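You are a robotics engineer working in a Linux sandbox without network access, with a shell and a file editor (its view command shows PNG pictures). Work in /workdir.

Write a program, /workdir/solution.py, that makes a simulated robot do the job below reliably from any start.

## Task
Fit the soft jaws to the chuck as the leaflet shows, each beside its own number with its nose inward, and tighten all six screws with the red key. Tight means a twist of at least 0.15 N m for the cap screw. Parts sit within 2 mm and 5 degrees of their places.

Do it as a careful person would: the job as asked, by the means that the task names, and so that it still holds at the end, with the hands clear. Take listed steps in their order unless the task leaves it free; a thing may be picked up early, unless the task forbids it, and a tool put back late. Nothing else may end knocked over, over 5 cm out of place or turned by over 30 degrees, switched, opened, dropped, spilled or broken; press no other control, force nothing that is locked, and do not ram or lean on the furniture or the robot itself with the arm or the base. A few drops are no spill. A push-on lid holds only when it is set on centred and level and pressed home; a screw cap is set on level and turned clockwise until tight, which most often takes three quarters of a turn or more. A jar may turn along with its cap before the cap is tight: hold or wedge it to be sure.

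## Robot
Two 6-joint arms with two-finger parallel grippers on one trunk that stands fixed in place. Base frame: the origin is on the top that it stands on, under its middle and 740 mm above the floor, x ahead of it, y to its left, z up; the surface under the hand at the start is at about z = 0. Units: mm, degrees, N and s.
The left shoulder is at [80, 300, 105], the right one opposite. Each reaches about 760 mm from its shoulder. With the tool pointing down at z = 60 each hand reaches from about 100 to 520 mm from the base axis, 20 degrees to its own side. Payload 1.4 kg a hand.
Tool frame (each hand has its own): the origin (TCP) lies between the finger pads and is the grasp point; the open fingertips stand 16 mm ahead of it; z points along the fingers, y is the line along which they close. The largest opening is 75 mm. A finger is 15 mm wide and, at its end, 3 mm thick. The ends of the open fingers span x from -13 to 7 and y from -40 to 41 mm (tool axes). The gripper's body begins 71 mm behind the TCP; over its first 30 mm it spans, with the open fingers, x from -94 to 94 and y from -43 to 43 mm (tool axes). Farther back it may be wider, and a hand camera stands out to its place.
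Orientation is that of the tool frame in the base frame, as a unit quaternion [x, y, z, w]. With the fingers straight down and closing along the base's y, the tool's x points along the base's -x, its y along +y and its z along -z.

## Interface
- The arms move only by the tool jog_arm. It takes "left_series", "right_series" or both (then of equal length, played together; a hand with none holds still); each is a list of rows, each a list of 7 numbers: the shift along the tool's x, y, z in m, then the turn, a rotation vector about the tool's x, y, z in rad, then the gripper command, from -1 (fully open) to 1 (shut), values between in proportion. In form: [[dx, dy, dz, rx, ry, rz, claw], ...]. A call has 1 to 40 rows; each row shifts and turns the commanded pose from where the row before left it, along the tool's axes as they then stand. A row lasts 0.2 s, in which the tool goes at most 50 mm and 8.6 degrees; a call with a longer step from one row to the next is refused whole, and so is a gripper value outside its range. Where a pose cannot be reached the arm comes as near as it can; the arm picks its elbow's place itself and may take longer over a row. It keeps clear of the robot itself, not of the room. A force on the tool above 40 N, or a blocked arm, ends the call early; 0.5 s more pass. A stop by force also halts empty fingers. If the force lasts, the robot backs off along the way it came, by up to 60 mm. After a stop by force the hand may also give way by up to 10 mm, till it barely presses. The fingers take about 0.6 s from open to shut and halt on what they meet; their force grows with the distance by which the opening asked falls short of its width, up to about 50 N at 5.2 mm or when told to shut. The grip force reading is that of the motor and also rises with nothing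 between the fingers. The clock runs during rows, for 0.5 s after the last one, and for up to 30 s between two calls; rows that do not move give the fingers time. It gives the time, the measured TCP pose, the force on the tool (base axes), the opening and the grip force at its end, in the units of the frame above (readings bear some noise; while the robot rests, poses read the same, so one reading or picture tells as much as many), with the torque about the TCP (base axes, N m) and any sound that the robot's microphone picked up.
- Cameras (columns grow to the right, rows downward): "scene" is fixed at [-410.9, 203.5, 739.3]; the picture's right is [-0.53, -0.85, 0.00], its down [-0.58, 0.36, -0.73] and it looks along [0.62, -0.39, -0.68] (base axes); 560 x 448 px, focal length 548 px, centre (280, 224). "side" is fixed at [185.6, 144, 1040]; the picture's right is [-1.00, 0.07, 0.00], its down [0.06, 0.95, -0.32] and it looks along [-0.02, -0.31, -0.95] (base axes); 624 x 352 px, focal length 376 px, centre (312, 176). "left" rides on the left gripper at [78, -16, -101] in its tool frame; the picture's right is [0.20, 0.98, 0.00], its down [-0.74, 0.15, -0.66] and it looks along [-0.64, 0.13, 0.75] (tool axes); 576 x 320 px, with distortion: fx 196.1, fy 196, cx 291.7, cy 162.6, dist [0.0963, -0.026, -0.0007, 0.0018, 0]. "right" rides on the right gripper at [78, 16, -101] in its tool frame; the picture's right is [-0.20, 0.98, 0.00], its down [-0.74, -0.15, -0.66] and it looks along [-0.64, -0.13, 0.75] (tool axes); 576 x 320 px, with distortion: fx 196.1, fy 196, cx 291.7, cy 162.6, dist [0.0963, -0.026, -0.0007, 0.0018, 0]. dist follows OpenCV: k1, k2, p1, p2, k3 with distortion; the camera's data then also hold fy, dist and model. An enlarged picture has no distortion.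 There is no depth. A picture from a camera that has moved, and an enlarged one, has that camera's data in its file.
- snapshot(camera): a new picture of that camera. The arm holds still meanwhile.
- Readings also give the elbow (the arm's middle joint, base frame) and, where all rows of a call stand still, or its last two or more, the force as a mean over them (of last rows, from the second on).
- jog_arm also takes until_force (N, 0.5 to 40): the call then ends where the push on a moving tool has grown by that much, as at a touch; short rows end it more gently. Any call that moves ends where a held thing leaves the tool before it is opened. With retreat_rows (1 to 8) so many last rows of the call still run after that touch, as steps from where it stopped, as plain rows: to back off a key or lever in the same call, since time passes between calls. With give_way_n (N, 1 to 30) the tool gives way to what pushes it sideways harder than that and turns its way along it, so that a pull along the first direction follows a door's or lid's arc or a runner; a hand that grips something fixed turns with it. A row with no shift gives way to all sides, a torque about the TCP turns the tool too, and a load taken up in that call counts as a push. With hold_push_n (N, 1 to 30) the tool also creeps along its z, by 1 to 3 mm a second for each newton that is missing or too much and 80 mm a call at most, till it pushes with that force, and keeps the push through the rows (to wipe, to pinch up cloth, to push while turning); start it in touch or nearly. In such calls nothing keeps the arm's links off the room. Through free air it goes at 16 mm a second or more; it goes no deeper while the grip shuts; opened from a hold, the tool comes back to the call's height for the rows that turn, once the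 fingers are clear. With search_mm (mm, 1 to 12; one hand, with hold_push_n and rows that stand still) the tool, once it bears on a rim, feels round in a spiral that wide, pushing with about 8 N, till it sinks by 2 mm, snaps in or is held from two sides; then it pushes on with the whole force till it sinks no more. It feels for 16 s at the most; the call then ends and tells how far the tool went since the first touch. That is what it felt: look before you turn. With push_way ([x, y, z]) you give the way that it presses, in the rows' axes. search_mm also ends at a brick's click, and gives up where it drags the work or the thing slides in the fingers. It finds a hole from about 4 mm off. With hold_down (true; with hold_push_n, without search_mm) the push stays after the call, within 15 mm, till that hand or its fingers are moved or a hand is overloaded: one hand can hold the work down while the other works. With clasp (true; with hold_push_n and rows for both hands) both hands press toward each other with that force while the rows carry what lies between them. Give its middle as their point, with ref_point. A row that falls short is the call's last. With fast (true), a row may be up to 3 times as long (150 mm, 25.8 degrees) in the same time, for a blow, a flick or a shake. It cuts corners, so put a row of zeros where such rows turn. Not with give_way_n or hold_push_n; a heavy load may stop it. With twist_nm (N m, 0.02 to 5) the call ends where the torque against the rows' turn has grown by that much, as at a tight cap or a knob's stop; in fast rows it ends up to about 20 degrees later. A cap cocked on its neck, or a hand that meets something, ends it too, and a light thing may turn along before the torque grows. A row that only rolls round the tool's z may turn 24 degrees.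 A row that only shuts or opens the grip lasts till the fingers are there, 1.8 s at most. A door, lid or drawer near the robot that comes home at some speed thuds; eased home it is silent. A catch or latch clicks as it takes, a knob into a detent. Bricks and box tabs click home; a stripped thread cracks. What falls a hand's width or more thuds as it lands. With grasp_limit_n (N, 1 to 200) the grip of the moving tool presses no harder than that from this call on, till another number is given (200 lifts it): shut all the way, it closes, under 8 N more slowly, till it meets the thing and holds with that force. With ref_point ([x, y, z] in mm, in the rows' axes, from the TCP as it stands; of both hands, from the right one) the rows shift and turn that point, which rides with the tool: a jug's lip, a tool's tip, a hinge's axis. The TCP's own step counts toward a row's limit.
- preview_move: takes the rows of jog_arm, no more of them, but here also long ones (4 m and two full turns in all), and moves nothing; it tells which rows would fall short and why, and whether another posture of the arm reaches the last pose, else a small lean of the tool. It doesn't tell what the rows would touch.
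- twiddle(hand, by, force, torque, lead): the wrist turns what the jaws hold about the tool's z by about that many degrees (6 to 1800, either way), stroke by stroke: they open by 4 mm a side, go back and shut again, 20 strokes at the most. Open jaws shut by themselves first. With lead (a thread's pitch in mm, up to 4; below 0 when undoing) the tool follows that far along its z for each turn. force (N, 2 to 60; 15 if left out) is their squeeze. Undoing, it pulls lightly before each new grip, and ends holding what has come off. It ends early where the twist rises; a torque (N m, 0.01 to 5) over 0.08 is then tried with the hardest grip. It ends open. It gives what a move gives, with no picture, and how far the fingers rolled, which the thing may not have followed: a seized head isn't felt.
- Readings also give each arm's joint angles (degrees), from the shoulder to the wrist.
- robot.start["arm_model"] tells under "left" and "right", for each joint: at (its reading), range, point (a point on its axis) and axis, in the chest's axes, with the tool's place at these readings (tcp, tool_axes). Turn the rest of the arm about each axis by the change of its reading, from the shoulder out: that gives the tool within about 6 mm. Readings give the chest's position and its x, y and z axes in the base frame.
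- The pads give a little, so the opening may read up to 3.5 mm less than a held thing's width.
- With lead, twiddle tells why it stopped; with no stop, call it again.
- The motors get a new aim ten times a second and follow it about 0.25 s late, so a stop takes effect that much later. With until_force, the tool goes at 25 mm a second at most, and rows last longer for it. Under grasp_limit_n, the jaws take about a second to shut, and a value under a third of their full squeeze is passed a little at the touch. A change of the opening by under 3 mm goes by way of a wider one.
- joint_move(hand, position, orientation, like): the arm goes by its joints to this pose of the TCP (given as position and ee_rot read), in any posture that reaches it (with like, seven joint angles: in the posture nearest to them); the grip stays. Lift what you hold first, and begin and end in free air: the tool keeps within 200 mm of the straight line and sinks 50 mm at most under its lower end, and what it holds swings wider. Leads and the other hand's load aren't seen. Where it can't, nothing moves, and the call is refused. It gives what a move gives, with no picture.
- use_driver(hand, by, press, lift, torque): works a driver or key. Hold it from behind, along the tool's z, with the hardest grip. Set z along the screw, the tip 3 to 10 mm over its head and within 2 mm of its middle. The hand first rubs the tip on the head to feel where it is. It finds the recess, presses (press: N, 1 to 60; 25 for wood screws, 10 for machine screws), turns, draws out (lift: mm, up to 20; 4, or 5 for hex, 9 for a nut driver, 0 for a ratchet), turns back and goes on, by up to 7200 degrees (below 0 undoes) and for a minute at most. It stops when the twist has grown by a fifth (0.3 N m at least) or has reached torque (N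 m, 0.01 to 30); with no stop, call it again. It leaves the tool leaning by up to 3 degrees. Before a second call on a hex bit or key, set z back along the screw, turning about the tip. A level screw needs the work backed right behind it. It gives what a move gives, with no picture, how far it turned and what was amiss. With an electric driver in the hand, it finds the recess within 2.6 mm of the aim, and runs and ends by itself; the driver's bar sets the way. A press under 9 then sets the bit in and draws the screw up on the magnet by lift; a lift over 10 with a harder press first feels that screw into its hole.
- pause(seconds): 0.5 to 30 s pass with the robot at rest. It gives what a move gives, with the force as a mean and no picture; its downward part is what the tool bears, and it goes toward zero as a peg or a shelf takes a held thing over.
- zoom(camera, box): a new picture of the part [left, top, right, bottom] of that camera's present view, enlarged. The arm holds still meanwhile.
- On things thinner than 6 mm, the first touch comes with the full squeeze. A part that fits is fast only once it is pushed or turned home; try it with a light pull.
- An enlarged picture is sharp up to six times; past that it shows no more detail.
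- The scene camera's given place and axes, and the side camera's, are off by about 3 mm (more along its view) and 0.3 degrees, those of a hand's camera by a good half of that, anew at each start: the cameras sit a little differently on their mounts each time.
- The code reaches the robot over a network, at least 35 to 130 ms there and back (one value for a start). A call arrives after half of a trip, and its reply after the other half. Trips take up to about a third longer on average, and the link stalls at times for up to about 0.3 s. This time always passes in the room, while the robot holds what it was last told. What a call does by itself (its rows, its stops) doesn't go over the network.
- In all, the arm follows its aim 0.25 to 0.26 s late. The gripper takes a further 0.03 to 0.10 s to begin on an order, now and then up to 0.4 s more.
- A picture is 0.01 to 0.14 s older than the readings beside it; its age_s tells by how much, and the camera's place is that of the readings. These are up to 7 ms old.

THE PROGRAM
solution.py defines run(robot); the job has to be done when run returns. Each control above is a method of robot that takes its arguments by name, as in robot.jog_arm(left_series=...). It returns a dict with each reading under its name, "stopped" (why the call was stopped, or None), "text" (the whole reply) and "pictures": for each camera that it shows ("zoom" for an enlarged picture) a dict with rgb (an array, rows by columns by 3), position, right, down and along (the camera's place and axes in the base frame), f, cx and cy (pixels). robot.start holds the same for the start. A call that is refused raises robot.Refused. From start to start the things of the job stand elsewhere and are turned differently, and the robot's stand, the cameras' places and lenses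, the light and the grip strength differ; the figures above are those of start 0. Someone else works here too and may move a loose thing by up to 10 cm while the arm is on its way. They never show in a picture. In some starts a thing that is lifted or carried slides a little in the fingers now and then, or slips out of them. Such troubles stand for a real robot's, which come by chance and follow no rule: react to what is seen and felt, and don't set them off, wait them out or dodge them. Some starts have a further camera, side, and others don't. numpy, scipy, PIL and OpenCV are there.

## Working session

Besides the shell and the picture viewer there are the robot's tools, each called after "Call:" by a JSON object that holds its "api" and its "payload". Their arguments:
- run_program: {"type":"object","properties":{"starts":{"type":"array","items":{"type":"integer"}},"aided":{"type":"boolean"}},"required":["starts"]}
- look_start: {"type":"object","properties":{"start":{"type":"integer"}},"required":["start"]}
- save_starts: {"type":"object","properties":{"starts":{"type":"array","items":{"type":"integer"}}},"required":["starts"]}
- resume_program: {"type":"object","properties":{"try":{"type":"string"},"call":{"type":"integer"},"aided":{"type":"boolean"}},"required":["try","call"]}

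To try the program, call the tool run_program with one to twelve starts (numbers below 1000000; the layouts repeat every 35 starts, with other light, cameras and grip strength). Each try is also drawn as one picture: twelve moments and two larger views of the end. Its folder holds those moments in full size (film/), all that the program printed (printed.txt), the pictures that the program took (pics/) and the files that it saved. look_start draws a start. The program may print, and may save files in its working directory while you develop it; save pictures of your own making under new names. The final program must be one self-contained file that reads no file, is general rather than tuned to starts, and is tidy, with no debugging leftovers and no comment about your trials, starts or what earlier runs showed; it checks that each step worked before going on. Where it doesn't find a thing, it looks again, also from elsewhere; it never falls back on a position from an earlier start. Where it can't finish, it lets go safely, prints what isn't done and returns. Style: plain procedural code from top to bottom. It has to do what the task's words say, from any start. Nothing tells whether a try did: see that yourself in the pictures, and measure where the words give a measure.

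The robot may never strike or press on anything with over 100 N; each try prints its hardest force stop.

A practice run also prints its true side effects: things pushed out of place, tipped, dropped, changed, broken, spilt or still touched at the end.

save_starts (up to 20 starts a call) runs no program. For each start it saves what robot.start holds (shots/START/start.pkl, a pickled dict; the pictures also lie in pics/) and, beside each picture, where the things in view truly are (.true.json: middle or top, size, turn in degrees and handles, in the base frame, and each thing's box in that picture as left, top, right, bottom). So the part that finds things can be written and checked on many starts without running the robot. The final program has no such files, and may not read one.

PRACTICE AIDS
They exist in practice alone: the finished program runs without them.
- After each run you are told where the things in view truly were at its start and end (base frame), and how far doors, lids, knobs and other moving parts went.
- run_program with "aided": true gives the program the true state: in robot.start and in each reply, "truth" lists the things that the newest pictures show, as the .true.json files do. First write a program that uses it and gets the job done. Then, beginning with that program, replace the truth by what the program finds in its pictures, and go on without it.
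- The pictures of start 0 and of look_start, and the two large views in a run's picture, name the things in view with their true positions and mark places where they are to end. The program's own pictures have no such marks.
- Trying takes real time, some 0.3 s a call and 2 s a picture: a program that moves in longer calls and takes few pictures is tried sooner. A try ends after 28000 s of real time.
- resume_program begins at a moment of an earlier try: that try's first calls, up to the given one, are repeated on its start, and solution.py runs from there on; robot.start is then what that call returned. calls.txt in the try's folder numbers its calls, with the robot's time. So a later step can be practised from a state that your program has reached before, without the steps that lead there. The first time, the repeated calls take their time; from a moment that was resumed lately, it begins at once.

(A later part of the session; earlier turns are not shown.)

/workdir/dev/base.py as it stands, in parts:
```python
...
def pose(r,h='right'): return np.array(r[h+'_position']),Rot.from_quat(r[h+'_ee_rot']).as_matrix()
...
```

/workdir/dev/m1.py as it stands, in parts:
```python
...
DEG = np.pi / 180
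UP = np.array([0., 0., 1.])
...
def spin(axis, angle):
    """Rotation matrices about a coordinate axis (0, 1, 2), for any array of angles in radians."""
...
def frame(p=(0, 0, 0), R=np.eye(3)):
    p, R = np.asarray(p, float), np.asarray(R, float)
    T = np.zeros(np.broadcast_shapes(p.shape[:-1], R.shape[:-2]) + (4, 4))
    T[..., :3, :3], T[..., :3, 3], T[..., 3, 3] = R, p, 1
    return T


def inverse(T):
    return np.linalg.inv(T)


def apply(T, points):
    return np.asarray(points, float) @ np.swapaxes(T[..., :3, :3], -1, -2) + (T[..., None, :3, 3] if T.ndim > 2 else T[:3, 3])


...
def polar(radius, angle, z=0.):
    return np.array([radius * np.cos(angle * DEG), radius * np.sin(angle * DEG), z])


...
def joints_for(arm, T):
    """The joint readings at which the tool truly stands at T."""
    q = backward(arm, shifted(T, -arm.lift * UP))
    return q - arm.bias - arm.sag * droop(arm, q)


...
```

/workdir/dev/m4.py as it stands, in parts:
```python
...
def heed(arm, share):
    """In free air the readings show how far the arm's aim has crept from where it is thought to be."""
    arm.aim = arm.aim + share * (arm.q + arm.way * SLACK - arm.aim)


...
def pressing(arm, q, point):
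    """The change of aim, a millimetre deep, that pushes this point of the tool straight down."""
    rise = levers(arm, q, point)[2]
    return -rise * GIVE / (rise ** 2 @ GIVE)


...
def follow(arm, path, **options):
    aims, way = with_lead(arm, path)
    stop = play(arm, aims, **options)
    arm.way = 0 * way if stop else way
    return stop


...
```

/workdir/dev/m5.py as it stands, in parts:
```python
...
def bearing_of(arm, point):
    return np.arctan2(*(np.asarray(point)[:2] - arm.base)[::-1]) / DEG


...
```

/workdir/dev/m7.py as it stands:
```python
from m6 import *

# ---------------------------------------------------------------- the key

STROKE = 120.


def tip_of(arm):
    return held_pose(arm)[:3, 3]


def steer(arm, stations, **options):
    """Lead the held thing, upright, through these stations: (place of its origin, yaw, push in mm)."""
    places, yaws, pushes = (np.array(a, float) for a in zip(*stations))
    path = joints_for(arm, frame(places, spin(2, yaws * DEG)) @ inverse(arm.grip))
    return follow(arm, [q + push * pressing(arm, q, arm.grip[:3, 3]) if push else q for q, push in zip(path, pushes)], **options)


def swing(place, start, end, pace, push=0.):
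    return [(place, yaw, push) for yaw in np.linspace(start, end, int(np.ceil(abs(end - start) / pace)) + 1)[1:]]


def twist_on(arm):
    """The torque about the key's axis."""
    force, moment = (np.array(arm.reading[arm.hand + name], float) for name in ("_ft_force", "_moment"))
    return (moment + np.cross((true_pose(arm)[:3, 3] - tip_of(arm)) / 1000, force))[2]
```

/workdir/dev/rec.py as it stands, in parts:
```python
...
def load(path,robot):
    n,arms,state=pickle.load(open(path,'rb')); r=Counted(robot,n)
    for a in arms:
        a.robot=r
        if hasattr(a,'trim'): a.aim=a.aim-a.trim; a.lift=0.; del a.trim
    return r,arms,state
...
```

Call:
{"api": "resume_program", "payload": {"try": "021_start5", "call": 255}}

```text
start 5: the program ran to its end; ended at 699 s after 116 calls; force stops 0; side effects: ch key is still touched; picture: runs/023_start5/film.png
truly, at the start (base frame, mm): soft jaw middle [226.0, 51.0, 15.0], turned 136.0 degrees; soft jaw middle [139.0, -73.0, 15.0], turned -160.0 degrees; soft jaw middle [263.0, -135.0, 15.0], turned -31.0 degrees; cap screw middle [432.0, -352.0, 18.0], turned -99.0 degrees; cap screw middle [457.0, -466.0, 18.0], turned -104.0 degrees; cap screw middle [485.0, -540.0, 18.0], turned 5.0 degrees; cap screw middle [506.0, -336.0, 18.0], turned -76.0 degrees; cap screw middle [555.0, -392.0, 24.0], turned 45.0 degrees; cap screw middle [600.0, -395.0, 18.0], turned -12.0 degrees; g clamp middle [269.0, 382.0, 13.0], turned -60.0 degrees; chuck leaflet middle [557.0, -5.0, 133.0], turned -32.0 degrees
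truly, at the end (base frame, mm): soft jaw middle [418.0, -218.0, 77.0], turned 45.0 degrees; soft jaw middle [139.0, -73.0, 15.0], turned -160.0 degrees; soft jaw middle [397.0, -296.0, 77.0], turned -75.0 degrees; cap screw middle [415.0, -221.0, 81.0], turned 142.0 degrees; cap screw middle [457.0, -466.0, 18.0], turned -104.0 degrees; cap screw middle [637.0, -192.0, 5.0], turned 40.0 degrees; cap screw middle [403.0, -317.0, 81.0], turned 66.0 degrees; cap screw middle [396.0, -292.0, 81.0], turned 58.0 degrees; cap screw middle [600.0, -395.0, 18.0], turned -12.0 degrees; t-handle hex key middle [415.0, -221.0, 159.0], turned 75.0 degrees; g clamp middle [269.0, 382.0, 13.0], turned -60.0 degrees; chuck leaflet middle [557.0, -5.0, 133.0], turned -32.0 degrees; duct tape middle [-49.0, 714.0, 24.0], turned -45.0 degrees
, 0.8, -0.2]
    hold 2.83935810281595 0.4672699796830386 0.5986301278251744
7 push 10 off [0. 0. 0.] hover [ 0.45  0.45 -0.06] mid [ 0.08  4.36 -0.53] end [-0.15  1.65 -0.64]  [-0.9, 0.6, 0.0]
8 push 5 off [-0.84 -1.24  0.  ] hover [-1.06 -2.35  0.22] mid [-0.7   2.43 -0.23] end [-0.91 -0.12 -1.31]  [0.5, 1.0, -0.6]
9 push 10 off [1.26 0.82 0.  ] hover [2.22 1.56 0.71] mid [ 1.43  3.66 -0.37] end [ 0.95  1.58 -0.55]  [-1.3, 0.5, 0.0]
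10 push 5 off [ 1.29 -2.71  0.  ] hover [ 0.7  -1.66 -1.42] mid [ 0.89 -0.07 -1.78] end [-0.17 -0.65 -4.05] IN [1.6, 0.2, 0.5]
    hold 2.7452347923472016 0.34960469869227495 0.263077130551963
11 push 10 off [-2.92  0.69  0.  ] hover [-3.29 -0.34  1.47] mid [-2.53  4.07 -0.5 ] end [-3.34  1.97 -0.59]  [-0.6, 0.1, 0.9]
12 push 5 off [0. 0. 0.] hover [-0.66 -0.29 -1.19] mid [ 0.28  4.22 -0.26] end [-0.26  2.48 -0.44]  [-0.5, -0.1, -0.4]
13 push 10 off [0. 0. 0.] hover [-0.2  -0.43 -0.21] mid [-0.17  3.7  -0.32] end [-0.54  2.47 -0.18]  [-0.3, 0.7, -0.6]
14 push 5 off [-1.49  0.21  0.  ] hover [-1.04  0.2   1.49] mid [-1.25  3.74 -0.19] end [-1.5   2.13 -0.66]  [-1.8, 0.3, -0.6]
15 push 10 off [-1.49  0.18  0.  ] hover [-1.69  0.72 -0.73] mid [-0.47  3.84 -0.11] end [-1.12  2.31 -0.17]  [-0.6, 0.5, 1.0]
16 push 5 off [ 2.69 -1.32  0.  ] hover [ 2.82 -0.67 -0.25] mid [ 1.97 -0.67 -4.02] end [ 0.16 -1.09 -4.69] IN [0.6, -0.3, -2.1]
    hold 2.766084745123341 0.709701034549397 -0.024876969181633513
17 push 10 off [-1.24  2.73  0.  ] hover [-1.44  2.86 -0.78] mid [0.16 6.25 0.47] end [-0.78  4.6   0.18]  [-0.7, 0.2, -0.2]
18 push 5 off [0. 0. 0.] hover [-0.8  -0.95  0.76] mid [1.24 4.34 0.74] end [0.83 2.39 0.27]  [-1.9, 0.4, 0.4]
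19 push 10 off [0. 0. 0.] hover [0.17 1.23 0.51] mid [ 1.01 -0.25 -3.64] end [ 0.21 -0.8  -3.94] IN [0.1, 1.0, -1.3]
    hold 2.7723982829742697 0.2641401495852165 0.38460391333065047
20 push 5 off [-0.98  1.13  0.  ] hover [-0.34  1.27 -0.52] mid [-0.31  3.71  0.72] end [0.26 2.27 0.1 ]  [-2.2, 0.7, 1.3]
21 push 10 off [-1.14  0.98  0.  ] hover [-1.21  0.94 -0.07] mid [-0.66  3.92  0.52] end [-0.89  2.8   0.22]  [-0.5, 1.1, 2.8]
22 push 5 off [1.21 2.75 0.  ] hover [0.96 1.54 0.92] mid [ 1.84 -0.02 -2.35] end [ 0.34 -0.67 -3.13] IN [1.2, -0.1, -1.3]
    hold 2.370515645596196 0.5954306018768847 0.33733185019364953
23 push 10 off [2.98 0.37 0.  ] hover [4.57 0.16 0.7 ] mid [ 1.13  0.43 -4.66] end [ 0.15  0.   -5.22] IN [-0.2, -0.6, -2.3]
    hold 2.7868057738922367 0.5501884948904774 -0.051844618969894896
```

```bash
cat /workdir/runs/023*/printed.txt
```

```text
hover [-0.36 -0.91  0.49]
touch [-0.6   1.92 -3.43] [1.3, -1.6, 5.1]
skate 4 [ 2.64 -0.09  0.78] [2.9, -1.6, 1.6]
skate 8 [ 2.12 -0.16  0.45] [1.5, -0.8, 2.6]
skate 16 [ 1.8   0.05 -0.15] [0.0, -2.3, 4.4]
0 push 5 off [0. 0. 0.] hover [ 1.49  0.4  -0.38] mid [1.17 1.62 1.69] end [ 0.66 -0.51  1.46]  [-1.4, -0.4, 0.8]
1 push 10 off [ 1.5 -2.6  0. ] hover [ 1.17 -2.6  -1.53] mid [2.33 0.51 1.47] end [ 1.47 -1.85  1.16]  [-0.3, 0.2, 0.3]
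2 push 5 off [-2.36 -1.85  0.  ] hover [-2.96 -3.42  0.56] mid [-0.5   1.62  0.94] end [-1.08  1.35  0.28]  [0.3, -0.7, 0.6]
3 push 10 off [0. 0. 0.] hover [-0.45 -1.28  0.74] mid [1.25 2.8  1.54] end [1.02 1.5  1.57]  [-0.3, 0.3, 0.5]
4 push 5 off [-1.54  2.57  0.  ] hover [-1.13  2.71 -0.75] mid [-0.52  5.58  2.21] end [-1.31  4.36  1.69]  [-0.9, 1.1, 0.3]
5 push 10 off [-2.33 -1.89  0.  ] hover [-2.78 -0.98  0.18] mid [-0.15  1.51 -2.87] end [-1.07  1.13 -3.16] IN [1.9, 0.0, 0.3]
    hold 2.6496357550226586 1.2713419326206576 1.0039936063851371
6 push 5 off [0. 0. 0.] hover [-0.27  0.73 -0.16] mid [ 0.76  0.49 -0.65] end [-0.63 -0.21 -2.55] IN [0.4, 0.8, -0.2]
    hold 2.83935810281595 0.4672699796830386 0.5986301278251744
7 push 10 off [0. 0. 0.] hover [ 0.45  0.45 -0.06] mid [ 0.08  4.36 -0.53] end [-0.15  1.65 -0.64]  [-0.9, 0.6, 0.0]
8 push 5 off [-0.84 -1.24  0.  ] hover [-1.06 -2.35  0.22] mid [-0.7   2.43 -0.23] end [-0.91 -0.12 -1.31]  [0.5, 1.0, -0.6]
9 push 10 off [1.26 0.82 0.  ] hover [2.22 1.56 0.71] mid [ 1.43  3.66 -0.37] end [ 0.95  1.58 -0.55]  [-1.3, 0.5, 0.0]
10 push 5 off [ 1.29 -2.71  0.  ] hover [ 0.7  -1.66 -1.42] mid [ 0.89 -0.07 -1.78] end [-0.17 -0.65 -4.05] IN [1.6, 0.2, 0.5]
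    hold 2.7452347923472016 0.34960469869227495 0.263077130551963
11 push 10 off [-2.92  0.69  0.  ] hover [-3.29 -0.34  1.47] mid [-2.53  4.07 -0.5 ] end [-3.34  1.97 -0.59]  [-0.6, 0.1, 0.9]
12 push 5 off [0. 0. 0.] hover [-0.66 -0.29 -1.19] mid [ 0.28  4.22 -0.26] end [-0.26  2.48 -0.44]  [-0.5, -0.1, -0.4]
13 push 10 off [0. 0. 0.] hover [-0.2  -0.43 -0.21] mid [-0.17  3.7  -0.32] end [-0.54  2.47 -0.18]  [-0.3, 0.7, -0.6]
14 push 5 off [-1.49  0.21  0.  ] hover [-1.04  0.2   1.49] mid [-1.25  3.74 -0.19] end [-1.5   2.13 -0.66]  [-1.8, 0.3, -0.6]
15 push 10 off [-1.49  0.18  0.  ] hover [-1.69  0.72 -0.73] mid [-0.47  3.84 -0.11] end [-1.12  2.31 -0.17]  [-0.6, 0.5, 1.0]
16 push 5 off [ 2.69 -1.32  0.  ] hover [ 2.82 -0.67 -0.25] mid [ 1.97 -0.67 -4.02] end [ 0.16 -1.09 -4.69] IN [0.6, -0.3, -2.1]
    hold 2.766084745123341 0.709701034549397 -0.024876969181633513
17 push 10 off [-1.24  2.73  0.  ] hover [-1.44  2.86 -0.78] mid [0.16 6.25 0.47] end [-0.78  4.6   0.18]  [-0.7, 0.2, -0.2]
18 push 5 off [0. 0. 0.] hover [-0.8  -0.95  0.76] mid [1.24 4.34 0.74] end [0.83 2.39 0.27]  [-1.9, 0.4, 0.4]
19 push 10 off [0. 0. 0.] hover [0.17 1.23 0.51] mid [ 1.01 -0.25 -3.64] end [ 0.21 -0.8  -3.94] IN [0.1, 1.0, -1.3]
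    hold 2.7723982829742697 0.2641401495852165 0.38460391333065047
20 push 5 off [-0.98  1.13  0.  ] hover [-0.34  1.27 -0.52] mid [-0.31  3.71  0.72] end [0.26 2.27 0.1 ]  [-2.2, 0.7, 1.3]
21 push 10 off [-1.14  0.98  0.  ] hover [-1.21  0.94 -0.07] mid [-0.66  3.92  0.52] end [-0.89  2.8   0.22]  [-0.5, 1.1, 2.8]
22 push 5 off [1.21 2.75 0.  ] hover [0.96 1.54 0.92] mid [ 1.84 -0.02 -2.35] end [ 0.34 -0.67 -3.13] IN [1.2, -0.1, -1.3]
    hold 2.370515645596196 0.5954306018768847 0.33733185019364953
23 push 10 off [2.98 0.37 0.  ] hover [4.57 0.16 0.7 ] mid [ 1.13  0.43 -4.66] end [ 0.15  0.   -5.22] IN [-0.2, -0.6, -2.3]
    hold 2.7868057738922367 0.5501884948904774 -0.051844618969894896
```

```bash
cd /workdir; python - <<'EOF'
s=open('/workdir/dev/m7.py').read()
a=s.index('def steer'); b=s.index('def twist_on')
s=s[:a]+'''def station(place, yaw, push=0., lean=0., roll=0.):
    """A pose for the held thing, with the millimetres by which to push on it there."""
    return frame(place, spin(2, yaw * DEG) @ spin(1, lean * DEG) @ spin(0, roll * DEG)), push


def steer(arm, stations, **options):
    poses, pushes = zip(*stations)
    path = joints_for(arm, np.array(poses) @ inverse(arm.grip))
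    return follow(arm, [q + push * pressing(arm, q, arm.grip[:3, 3]) if push else q for q, push in zip(path, pushes)], **options)


def swing(place, start, end, pace, push=0., lean=0.):
    steps = np.linspace(0, 1, int(np.ceil(abs(end - start) / pace)) + 1)[1:]
    return [station(place, start + (end - start) * s, push, lean * s) for s in steps]


'''+s[b:]
open('/workdir/dev/m7.py','w').write(s)
EOF
cat > solution.py <<'EOF'
import sys,pickle,time; sys.path.insert(0,'/workdir/dev')
from m7 import *
from rec import *
st=station
def run(robot):
    robot,(A,L),S=load('/workdir/runs/021_start5/key.pkl',robot); jaws=S['jaws']
    J=jaws[0].pose@frame((0,0,30)); b=bearing_of(A,J[:3,3]); nose=apply(J,(26,0,0)); rng=np.random.default_rng(0); y0=b+60
    def rel(p,y=y0): return spin(2,-y*DEG)@(tip_of(A)-p)
    steer(A,[st(nose+z*UP,y0) for z in (14,10,6)]); heed(A,.7)
    c=apply(J,(13,0,4.6))+spin(2,y0*DEG)@[0,0,0]; known=False
    steer(A,[st(nose+12*UP,y0)]*2+[st(c+6*UP,y0)])
    for n in range(27):
        s=n%3; off=(0,1.5,3)[n//3%3] if known else 0; p=c+polar(off,rng.uniform(0,360)); y=y0+rng.uniform(-15,5); push=9; d=polar(1,y); lean=(8,14,8)[s]
        steer(A,[st(p-4*d+z*UP,y,0,lean*k) for z,k in ((5,.5),(4,1),(3,1))]); hv=rel(c-4*d+3*UP); heed(A,.6)
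        steer(A,[st(p-4*d,y,3,lean)]+[st(p+x*d,y,push,lean) for x in (-4,-2,0,2,3,3)]); m1=rel(c)
        if s<2: steer(A,[st(p+2*d,y,push,l) for l in np.linspace(lean,0,5)[1:]])
        else: steer(A,[st(p+polar(2,y+60*i),y,push,l*np.cos(60*i*DEG),-l*np.sin(60*i*DEG)) for i,l in enumerate(np.linspace(7,0,10))])
        m2=rel(c)
        steer(A,[st(p+polar(r,90*i),y+a,12) for i,(a,r) in enumerate(zip((6,6,-6,-6,0),(1,1,1,1,0)))]); m3=rel(c)
        if m3[2]>-2.5: steer(A,[st(p+polar(1,90*i),y-5*i,12) for i in range(12)]+[st(p,y-50,12)]); y-=50
        t=tip_of(A); isin=t[2]<c[2]-2.5
        print(n,'kind',s,'off',spin(2,-y0*DEG)@(p-c),'hover',hv,'drag',m1,'upright',m2,'wiggle',m3,'end',rel(c),'IN' if isin else '')
        if isin:
            r=[]
            for k in (1,-1): steer(A,[st(t+polar(4*k,y+90),y)]*2); r.append(tip_of(A))
            print('    hold',np.linalg.norm(r[0]-r[1])); m=(r[0]+r[1])/2
            if np.linalg.norm(r[0]-r[1])<4: c=np.r_[(c[:2]+m[:2])/2 if known else m[:2],t[2]+4.2]; known=True
        steer(A,[st(t*[1,1,0]+(c[2]+z)*UP,y) for z in (-2,2,5)]+swing(c+6*UP,y,y0+1,7))
EOF
```

```text
(no output)
```

Call:
{"api": "resume_program", "payload": {"try": "021_start5", "call": 255}}

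```text
start 5: the program ran to its end; ended at 712 s after 189 calls; force stops 0; side effects: ch key is still touched; picture: runs/024_start5/film.png
truly, at the start (base frame, mm): soft jaw middle [226.0, 51.0, 15.0], turned 136.0 degrees; soft jaw middle [139.0, -73.0, 15.0], turned -160.0 degrees; soft jaw middle [263.0, -135.0, 15.0], turned -31.0 degrees; cap screw middle [432.0, -352.0, 18.0], turned -99.0 degrees; cap screw middle [457.0, -466.0, 18.0], turned -104.0 degrees; cap screw middle [485.0, -540.0, 18.0], turned 5.0 degrees; cap screw middle [506.0, -336.0, 18.0], turned -76.0 degrees; cap screw middle [555.0, -392.0, 24.0], turned 45.0 degrees; cap screw middle [600.0, -395.0, 18.0], turned -12.0 degrees; g clamp middle [269.0, 382.0, 13.0], turned -60.0 degrees; chuck leaflet middle [557.0, -5.0, 133.0], turned -32.0 degrees
truly, at the end (base frame, mm): soft jaw middle [418.0, -218.0, 77.0], turned 45.0 degrees; soft jaw middle [139.0, -73.0, 15.0], turned -160.0 degrees; soft jaw middle [397.0, -296.0, 77.0], turned -75.0 degrees; cap screw middle [415.0, -221.0, 81.0], turned -48.0 degrees; cap screw middle [457.0, -466.0, 18.0], turned -104.0 degrees; cap screw middle [637.0, -192.0, 5.0], turned 40.0 degrees; cap screw middle [403.0, -317.0, 81.0], turned 66.0 degrees; cap screw middle [396.0, -292.0, 81.0], turned 58.0 degrees; cap screw middle [600.0, -395.0, 18.0], turned -12.0 degrees; t-handle hex key middle [417.0, -222.0, 162.0], turned 75.0 degrees; g clamp middle [269.0, 382.0, 13.0], turned -60.0 degrees; chuck leaflet middle [557.0, -5.0, 133.0], turned -32.0 degrees; duct tape middle [-49.0, 714.0, 24.0], turned -45.0 degrees
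.61] wiggle [-1.92 -3.68 -0.71] end [-0.93 -1.37 -0.29] 
14 kind 2 off [-1.49  0.21  0.  ] hover [-2.21 -0.22 -1.06] drag [-7.12  3.89 -6.72] upright [-10.13   2.59  -7.09] wiggle [-9.06  2.76 -7.08] end [-9.06  2.76 -7.08] IN
    hold 7.898852811528229
15 kind 0 off [-2.98  0.36  0.  ] hover [-2.81  1.99 -0.01] drag [-7.56  2.97 -6.78] upright [-8.84  1.9  -6.71] wiggle [-9.23  2.95 -7.14] end [-9.23  2.95 -7.14] IN
    hold 7.782050034601309
16 kind 1 off [ 2.69 -1.32  0.  ] hover [ 3.6  -1.91  1.88] drag [-1.96 -0.97 -0.17] upright [ 0.92 -0.23 -1.44] wiggle [ 0.18 -0.12 -5.08] end [ 0.18 -0.12 -5.08] IN
    hold 0.9627778547993786
17 kind 2 off [-1.24  2.73  0.  ] hover [-1.78  4.04 -1.77] drag [-1.54  3.23  0.57] upright [-0.36  0.18 -2.63] wiggle [-0.41  0.42 -3.6 ] end [-0.41  0.42 -3.6 ] IN
    hold 2.4221419590642066
18 kind 0 off [0. 0. 0.] hover [-0.07 -2.41  2.27] drag [-0.56 -1.48  0.14] upright [-0.26 -0.18 -1.27] wiggle [-0.25  0.01 -4.77] end [-0.25  0.01 -4.77] IN
    hold 0.4468106278900984
19 kind 1 off [0. 0. 0.] hover [-0.06  1.12  0.47] drag [ 1.33  0.62 -1.47] upright [-0.27 -0.03 -4.06] wiggle [-0.53  0.19 -4.41] end [-0.53  0.19 -4.41] IN
    hold 1.8406732716165746
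20 kind 2 off [0. 0. 0.] hover [ 0.43 -0.04 -0.7 ] drag [ 0.91  0.88 -2.41] upright [-0.95 -0.12 -4.  ] wiggle [-0.53  0.32 -4.12] end [-0.53  0.32 -4.12] IN
    hold 2.0906998601931823
21 kind 0 off [-1.14  0.98  0.  ] hover [-0.7   0.55 -0.56] drag [ 0.79  0.73 -2.24] upright [-0.73 -0.11 -3.54] wiggle [-1.27  0.11 -3.96] end [-1.27  0.11 -3.96] IN
    hold 2.3269083837728566
22 kind 1 off [0.61 1.37 0.  ] hover [ 2.38 -0.91  3.12] drag [ 0.84  0.77 -0.84] upright [-0.25 -0.08 -0.92] wiggle [-0.58  0.06 -4.34] end [-0.58  0.06 -4.34] IN
    hold 0.22639712451748667
23 kind 2 off [1.49 0.18 0.  ] hover [ 1.94  2.29 -1.58] drag [ 0.76  0.89 -3.59] upright [-1.27  0.13 -3.48] wiggle [-0.64 -0.1  -4.24] end [-0.64 -0.1  -4.24] IN
    hold 0.9972465856104835
24 kind 0 off [ 2.14 -2.1   0.  ] hover [ 1.53 -5.02  1.14] drag [-1.25 -3.25  0.8 ] upright [ 0.72 -4.04  0.89] wiggle [ 1.26 -3.54  0.67] end [ 1.94 -2.48  0.88] 
25 kind 1 off [-2.63 -1.44  0.  ] hover [-3.01 -0.63 -0.88] drag [-8.13  2.32 -5.16] upright [-8.12  1.78 -5.57] wiggle [-9.03  1.43 -5.67] end [-9.03  1.43 -5.67] IN
    hold 6.888846887930207
26 kind 2 off [-1.47 -2.62  0.  ] hover [-1.46 -0.32 -1.3 ] drag [-1.9  -2.4   1.16] upright [-3.99 -3.68  1.03] wiggle [-2.25 -4.07  0.74] end [-2.11 -3.65  1.5 ]
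```

```bash
cat /workdir/runs/024*/printed.txt
```

```text
0 kind 0 off [0. 0. 0.] hover [ 1.33  1.49 -2.31] drag [-0.98  0.77 -1.33] upright [-2.48  0.29 -1.5 ] wiggle [-2.47  0.19 -1.74] end [-1.01  1.88 -4.5 ] IN
    hold 2.536977681373434
1 kind 1 off [0. 0. 0.] hover [-0.05  1.43 -0.8 ] drag [-0.66 -0.59 -0.72] upright [-1.24 -1.53 -1.04] wiggle [-1.9  -1.29 -1.43] end [-0.82  0.01 -3.75] IN
    hold 3.1504190034861095
2 kind 2 off [0. 0. 0.] hover [ 0.61 -2.48  1.16] drag [-0.13 -1.14 -3.29] upright [-2.19 -1.78 -4.74] wiggle [-1.46 -1.83 -5.39] end [-1.46 -1.83 -5.39] IN
    hold 0.6848381840015106
3 kind 0 off [-1.21  0.89  0.  ] hover [-2.56  0.6  -1.02] drag [ 0.86 -0.04 -2.33] upright [-1.22 -0.81 -3.48] wiggle [-1.2  -0.88 -4.32] end [-1.2  -0.88 -4.32] IN
    hold 0.9568779906005415
4 kind 1 off [-0.77  1.29  0.  ] hover [ 0.55  2.28 -0.68] drag [-2.79  1.98  1.58] upright [-0.59 -0.48 -3.63] wiggle [-1.   -0.27 -3.82] end [-1.   -0.27 -3.82] IN
    hold 0.6284431945444903
5 kind 2 off [-1.17 -0.94  0.  ] hover [-1.69  1.74 -0.65] drag [0.24 0.78 0.4 ] upright [-1.29  0.21 -0.24] wiggle [-0.42  0.23 -0.84] end [ 0.63  1.95 -3.4 ] IN
    hold 2.8110898784574156
6 kind 0 off [-1.77 -2.42  0.  ] hover [-2.02 -0.89 -0.82] drag [-1.8  -2.92  0.61] upright [-1.68 -4.82  0.05] wiggle [-2.72 -3.97 -0.3 ] end [-2.65 -2.92  0.54] 
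7 kind 1 off [-2.97 -0.41  0.  ] hover [-3.85 -1.61  0.12] drag [-8.59  4.32 -5.35] upright [-7.95  3.38 -6.15] wiggle [-9.19  2.36 -6.63] end [-9.19  2.36 -6.63] IN
    hold 6.041131316917362
8 kind 2 off [-1.68 -2.49  0.  ] hover [-1.73 -1.76 -2.11] drag [-1.29 -2.8   0.51] upright [-5.2  -4.04  0.11] wiggle [-3.41 -4.44 -0.24] end [-1.96 -2.56  0.48] 
9 kind 0 off [0. 0. 0.] hover [0.54 0.33 0.44] drag [ 0.18 -0.06 -0.18] upright [-0.07 -1.19 -1.58] wiggle [-0.3  -0.97 -4.44] end [-0.3  -0.97 -4.44] IN
    hold 1.0625449279555672
10 kind 1 off [0. 0. 0.] hover [-0.61 -0.56  0.46] drag [0.59 0.54 0.1 ] upright [ 0.11 -0.42 -0.42] wiggle [-0.41 -0.02 -4.42] end [-0.41 -0.02 -4.42] IN
    hold 2.444166649079351
11 kind 2 off [0. 0. 0.] hover [-0.01 -1.36  0.62] drag [ 0.62  0.75 -0.06] upright [-1.13 -0.3  -0.03] wiggle [-0.55 -0.28 -2.86] end [-0.55 -0.28 -2.86] IN
    hold 0.5522394330557798
12 kind 0 off [-1.25  0.82  0.  ] hover [-1.89  2.91 -0.19] drag [-7.35  3.89 -6.69] upright [-8.29  3.21 -6.8 ] wiggle [-8.97  1.77 -7.16] end [-8.97  1.77 -7.16] IN
    hold 7.447557591585501
13 kind 1 off [ 0.37 -1.45  0.  ] hover [ 1.64 -3.77  2.09] drag [-2.42 -2.08  0.16] upright [-1.52 -2.77 -0.61] wiggle [-1.92 -3.68 -0.71] end [-0.93 -1.37 -0.29] 
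14 kind 2 off [-1.49  0.21  0.  ] hover [-2.21 -0.22 -1.06] drag [-7.12  3.89 -6.72] upright [-10.13   2.59  -7.09] wiggle [-9.06  2.76 -7.08] end [-9.06  2.76 -7.08] IN
    hold 7.898852811528229
15 kind 0 off [-2.98  0.36  0.  ] hover [-2.81  1.99 -0.01] drag [-7.56  2.97 -6.78] upright [-8.84  1.9  -6.71] wiggle [-9.23  2.95 -7.14] end [-9.23  2.95 -7.14] IN
    hold 7.782050034601309
16 kind 1 off [ 2.69 -1.32  0.  ] hover [ 3.6  -1.91  1.88] drag [-1.96 -0.97 -0.17] upright [ 0.92 -0.23 -1.44] wiggle [ 0.18 -0.12 -5.08] end [ 0.18 -0.12 -5.08] IN
    hold 0.9627778547993786
17 kind 2 off [-1.24  2.73  0.  ] hover [-1.78  4.04 -1.77] drag [-1.54  3.23  0.57] upright [-0.36  0.18 -2.63] wiggle [-0.41  0.42 -3.6 ] end [-0.41  0.42 -3.6 ] IN
    hold 2.4221419590642066
18 kind 0 off [0. 0. 0.] hover [-0.07 -2.41  2.27] drag [-0.56 -1.48  0.14] upright [-0.26 -0.18 -1.27] wiggle [-0.25  0.01 -4.77] end [-0.25  0.01 -4.77] IN
    hold 0.4468106278900984
19 kind 1 off [0. 0. 0.] hover [-0.06  1.12  0.47] drag [ 1.33  0.62 -1.47] upright [-0.27 -0.03 -4.06] wiggle [-0.53  0.19 -4.41] end [-0.53  0.19 -4.41] IN
    hold 1.8406732716165746
20 kind 2 off [0. 0. 0.] hover [ 0.43 -0.04 -0.7 ] drag [ 0.91  0.88 -2.41] upright [-0.95 -0.12 -4.  ] wiggle [-0.53  0.32 -4.12] end [-0.53  0.32 -4.12] IN
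    hold 2.0906998601931823
21 kind 0 off [-1.14  0.98  0.  ] hover [-0.7   0.55 -0.56] drag [ 0.79  0.73 -2.24] upright [-0.73 -0.11 -3.54] wiggle [-1.27  0.11 -3.96] end [-1.27  0.11 -3.96] IN
    hold 2.3269083837728566
22 kind 1 off [0.61 1.37 0.  ] hover [ 2.38 -0.91  3.12] drag [ 0.84  0.77 -0.84] upright [-0.25 -0.08 -0.92] wiggle [-0.58  0.06 -4.34] end [-0.58  0.06 -4.34] IN
    hold 0.22639712451748667
23 kind 2 off [1.49 0.18 0.  ] hover [ 1.94  2.29 -1.58] drag [ 0.76  0.89 -3.59] upright [-1.27  0.13 -3.48] wiggle [-0.64 -0.1  -4.24] end [-0.64 -0.1  -4.24] IN
    hold 0.9972465856104835
24 kind 0 off [ 2.14 -2.1   0.  ] hover [ 1.53 -5.02  1.14] drag [-1.25 -3.25  0.8 ] upright [ 0.72 -4.04  0.89] wiggle [ 1.26 -3.54  0.67] end [ 1.94 -2.48  0.88] 
25 kind 1 off [-2.63 -1.44  0.  ] hover [-3.01 -0.63 -0.88] drag [-8.13  2.32 -5.16] upright [-8.12  1.78 -5.57] wiggle [-9.03  1.43 -5.67] end [-9.03  1.43 -5.67] IN
    hold 6.888846887930207
26 kind 2 off [-1.47 -2.62  0.  ] hover [-1.46 -0.32 -1.3 ] drag [-1.9  -2.4   1.16] upright [-3.99 -3.68  1.03] wiggle [-2.25 -4.07  0.74] end [-2.11 -3.65  1.5 ] 
```

```bash
cd /workdir; ls; wc -l dev/*.py; cat dev/m1.py
```

```text
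dev
pics
runs
shots
solution.py
start0
tmp
   25 dev/ba.py
   58 dev/base.py
   37 dev/dbg.py
   38 dev/kin.py
  251 dev/m1.py
  239 dev/m2.py
  147 dev/m3.py
  216 dev/m4.py
  170 dev/m5.py
   84 dev/m6.py
   31 dev/m7.py
   34 dev/rec.py
  101 dev/vis.py
 1431 total
import cv2
import numpy as np
from functools import partial
from types import SimpleNamespace as Bag
from scipy.optimize import least_squares
from scipy.spatial.transform import Rotation

# ---------------------------------------------------------------- geometry

DEG = np.pi / 180
UP = np.array([0., 0., 1.])
DOWNWARD = np.diag([-1., 1., -1.])


def turn(vector):
    return cv2.Rodrigues(np.asarray(vector, float))[0]


def turn_of(R):
    return Rotation.from_matrix(R).as_rotvec()


def spin(axis, angle):
    """Rotation matrices about a coordinate axis (0, 1, 2), for any array of angles in radians."""
    angle = np.asarray(angle, float)
    i, j = (axis + 1) % 3, (axis + 2) % 3
    R = np.zeros(angle.shape + (3, 3))
    R[..., axis, axis] = 1
    R[..., i, i] = R[..., j, j] = np.cos(angle)
    R[..., j, i] = np.sin(angle)
    R[..., i, j] = -R[..., j, i]
    return R


def frame(p=(0, 0, 0), R=np.eye(3)):
    p, R = np.asarray(p, float), np.asarray(R, float)
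    T = np.zeros(np.broadcast_shapes(p.shape[:-1], R.shape[:-2]) + (4, 4))
    T[..., :3, :3], T[..., :3, 3], T[..., 3, 3] = R, p, 1
    return T


def inverse(T):
    return np.linalg.inv(T)


def apply(T, points):
    return np.asarray(points, float) @ np.swapaxes(T[..., :3, :3], -1, -2) + (T[..., None, :3, 3] if T.ndim > 2 else T[:3, 3])


def nudge(v):
    return frame(v[:3], turn(v[3:]))


def between(A, B):
    D = inverse(A) @ B
    return np.r_[D[:3, 3], turn_of(D[:3, :3])]


def shifted(T, by):
    return frame(by) @ T


def flat(x, y, z, yaw):
    return frame((x, y, z), spin(2, yaw * DEG))


def yaw_of(T):
    return np.arctan2(T[1, 0], T[0, 0]) / DEG


def wrap(angle, period=360):
    return (angle + period / 2) % period - period / 2


def unit(v):
    return v / (np.linalg.norm(v, axis=-1, keepdims=True) + 1e-12)


def polar(radius, angle, z=0.):
    return np.array([radius * np.cos(angle * DEG), radius * np.sin(angle * DEG), z])


def facing(yaw, tilt, lean=0.):
    """Tool axes: fingers down, tilted toward the heading (camera below them) and leant sideways."""
    return spin(2, np.asarray(yaw) * DEG) @ spin(1, -np.asarray(tilt) * DEG) @ DOWNWARD @ spin(0, np.asarray(lean) * DEG)


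def grid(*axes):
    return [a.ravel().astype(float) for a in np.meshgrid(*axes, indexing="ij")]


# ---------------------------------------------------------------- the arm

LOW = np.array([-140, -86, 24, -86, -80, -116]) * DEG
HIGH = np.array([140, 110, 170, 86.5, 80, 116]) * DEG
SLACK = np.array([.2, .27, .33, .3, .3, .25]) * DEG
GIVE = np.array([1, 1, 1, 7., 7, 7])


def read_pose(reading, hand):
    return frame(reading[hand + "_position"], Rotation.from_quat(reading[hand + "_ee_rot"]).as_matrix())


def make_arm(robot, hand):
    """Link lengths and camera mount from the robot's own description."""
    start = robot.start
    model, picture = start["arm_model"][hand], start["pictures"][hand]
    chest = np.array(start["chest position"], float)
    point, axis = np.array(model["point"], float), unit(np.array(model["axis"], float))
    axes = Rotation.from_matrix(np.array(model["tool_axes"]).T).as_matrix()
    wrist = point[5] + axis[5] * ((point[6] - point[5]) @ axis[5])
    upper, fore = point[3] - point[1], point[4] - point[3]
    arm = Bag(robot=robot, hand=hand, base=point[0, :2], height=point[1, 2] + chest[2],
              offset=np.linalg.norm((point[1] - point[0])[:2]), upper=np.linalg.norm(upper), fore=np.linalg.norm(fore),
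              crook=model["at"][3] * DEG - np.arctan2(np.cross(upper, fore) @ axis[3], upper @ fore),
              neck=np.linalg.norm(wrist - point[4]), tcp=axes.T @ (np.array(model["tcp"]) - wrist))
    tool = frame(start[hand + "_position"], axes)
    arm.lens = {k: picture[k] for k in ("f", "cx", "cy", "dist")}
    arm.size = picture["rgb"].shape[1::-1]
    arm.stated_mount = arm.mount = inverse(tool) @ camera_pose(picture)
    arm.bias, arm.sag, arm.lift = np.zeros(6), np.zeros(6), 0.
    arm.claw, arm.held, arm.samples, arm.floor = -1., None, [], 105.
    take_reading(arm, start)
    arm.aim, arm.way = arm.q.copy(), np.zeros(6)
    return arm


def forward(arm, q, links=False):
    q = np.asarray(q, float)
    yaw = spin(2, q[..., 0])

    def link(pitch, length):
        return length * (yaw @ spin(1, pitch))[..., 2]
    pitch = q[..., 1] + q[..., 2] + q[..., 3] - np.pi
    shoulder = np.r_[arm.base, arm.height] + arm.offset * yaw[..., 0]
    elbow = shoulder + link(q[..., 1], arm.upper)
    hinge = elbow + link(q[..., 1] + q[..., 2] - arm.crook, arm.fore)
    wrist = hinge - link(pitch, arm.neck)
    neck = yaw @ spin(1, pitch) @ DOWNWARD
    R = neck @ spin(0, q[..., 4]) @ spin(2, q[..., 5])
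    T = frame(wrist + R @ arm.tcp, R)
    return (T, shoulder, elbow, hinge, wrist, neck) if links else T


def backward(arm, T):
    R = T[..., :3, :3]
    wrist = T[..., :3, 3] - R @ arm.tcp
    dx, dy = wrist[..., 0] - arm.base[0], wrist[..., 1] - arm.base[1]
    yaw = np.arctan2(dy, dx)
    M = spin(2, -yaw) @ R
    pitch = np.arctan2(-M[..., 0, 2], -M[..., 2, 2])
    r = np.hypot(dx, dy) - arm.offset + arm.neck * np.sin(pitch)
    z = wrist[..., 2] - arm.height + arm.neck * np.cos(pitch)
    bend = np.arccos(np.clip((r * r + z * z - arm.upper ** 2 - arm.fore ** 2) / (2 * arm.upper * arm.fore), -1, 1))
    shoulder = np.arctan2(r, z) - np.arctan2(arm.fore * np.sin(bend), arm.upper + arm.fore * np.cos(bend))
    elbow = bend + arm.crook
    return np.stack([yaw, shoulder, elbow, wrap(pitch + np.pi - shoulder - elbow, 2 * np.pi),
                     np.arcsin(np.clip(-M[..., 1, 2], -1, 1)), np.arctan2(M[..., 1, 0], M[..., 1, 1])], -1)


def droop(arm, q):
    """Lever of the hand's weight about each joint, in units of 100 mm."""
    T, shoulder, elbow, hinge, wrist, neck = forward(arm, q, True)
    weight = wrist + 90 * T[..., :3, 2]

    def lever(point, axis):
        return -(np.cross(axis, weight - point))[..., 2] / 100
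    zero = np.zeros(np.shape(q)[:-1])
    side = neck[..., 1]
    return np.stack([zero, lever(shoulder, side), lever(elbow, side), lever(hinge, side), lever(wrist, neck[..., 0]), zero], -1)


def true_pose(arm, q=None):
    q = arm.q if q is None else q
    return shifted(forward(arm, q + arm.bias + arm.sag * droop(arm, q)), arm.lift * UP)


def joints_for(arm, T):
    """The joint readings at which the tool truly stands at T."""
    q = backward(arm, shifted(T, -arm.lift * UP))
    return q - arm.bias - arm.sag * droop(arm, q)


def room(q):
    """Degrees left to the nearest joint limit."""
    return np.minimum(q - LOW, HIGH - q).min(-1) / DEG


def take_reading(arm, reading):
    arm.reading = reading
    arm.q = backward(arm, read_pose(reading, arm.hand))
    arm.gap = reading[arm.hand + "_finger_gap"]


def play(arm, aims, **options):
    """Send joint aims as rows of jog_arm. Returns why it stopped, or None."""
    path = [arm.aim]
    for q in aims:
        n = 1
        while True:
            part = path[-1] + (q - path[-1]) * np.arange(n + 1)[:, None] / n
            T = forward(arm, part)
            D = inverse(T[:-1]) @ T[1:]
            if np.linalg.norm(D[:, :3, 3], axis=1).max() < 45 and np.linalg.norm(turn_of(D[:, :3, :3]), axis=1).max() < 8.3 * DEG:
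                break
            n += 1
        path += list(part[1:])
    path = np.array(path)
    T = forward(arm, path)
    D = inverse(T[:-1]) @ T[1:]
    rows = np.c_[D[:, :3, 3] / 1000, turn_of(D[:, :3, :3]), np.full(len(D), arm.claw)].tolist()
    for k in range(0, len(rows), 40):
        reading = arm.robot.jog_arm(**{arm.hand + "_series": rows[k:k + 40]}, **options)
        take_reading(arm, reading)
        if reading["stopped"]:
            arm.aim, arm.way = arm.q.copy(), np.zeros(6)
            return reading["stopped"]
    for step in np.diff(path, axis=0):
        arm.way = np.clip(arm.way + step / SLACK, -1, 1)
    arm.aim = path[-1]
    return None


def camera_pose(picture):
    axes = np.c_[picture["right"], picture["down"], picture["along"]]
    return frame(picture["position"], Rotation.from_matrix(axes).as_matrix())


def lens_pixels(arm, X):
    """Pixels, in the hand camera's plain picture, of points given in its own frame."""
    x = X[..., :2] / np.maximum(X[..., 2:], 1)
    r2 = np.minimum((x * x).sum(-1, keepdims=True), 3.5)
    k = arm.lens["dist"]
    return arm.lens["f"] * x * (1 + k[0] * r2 + k[1] * r2 * r2) + [arm.lens["cx"], arm.lens["cy"]]


def zoom_box(size, pixels, pad):
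    size = np.array(size, float)
    low, high = np.clip(pixels.min(0) - pad, 0, size), np.clip(pixels.max(0) + pad, 0, size)
    half = size / 2 * np.clip(((high - low) / size).max(), 1 / 6, 1)
    middle = np.clip((low + high) / 2, half, size - half)
    return [int(round(v)) for v in np.r_[middle - half, middle + half]]


def look(arm, points=None, pad=8, box=None):
    """An enlarged picture of the hand camera that holds these points of the room."""
    pose = true_pose(arm) @ arm.mount
    if box is None:
        box = zoom_box(arm.size, lens_pixels(arm, apply(inverse(pose), points)), pad)
    picture = arm.robot.zoom(camera=arm.hand, box=box)["pictures"]["zoom"]
    return Bag(rgb=picture["rgb"], f=picture["f"], cx=picture["cx"], cy=picture["cy"], pose=pose, q=arm.q.copy(), gap=arm.gap)
```

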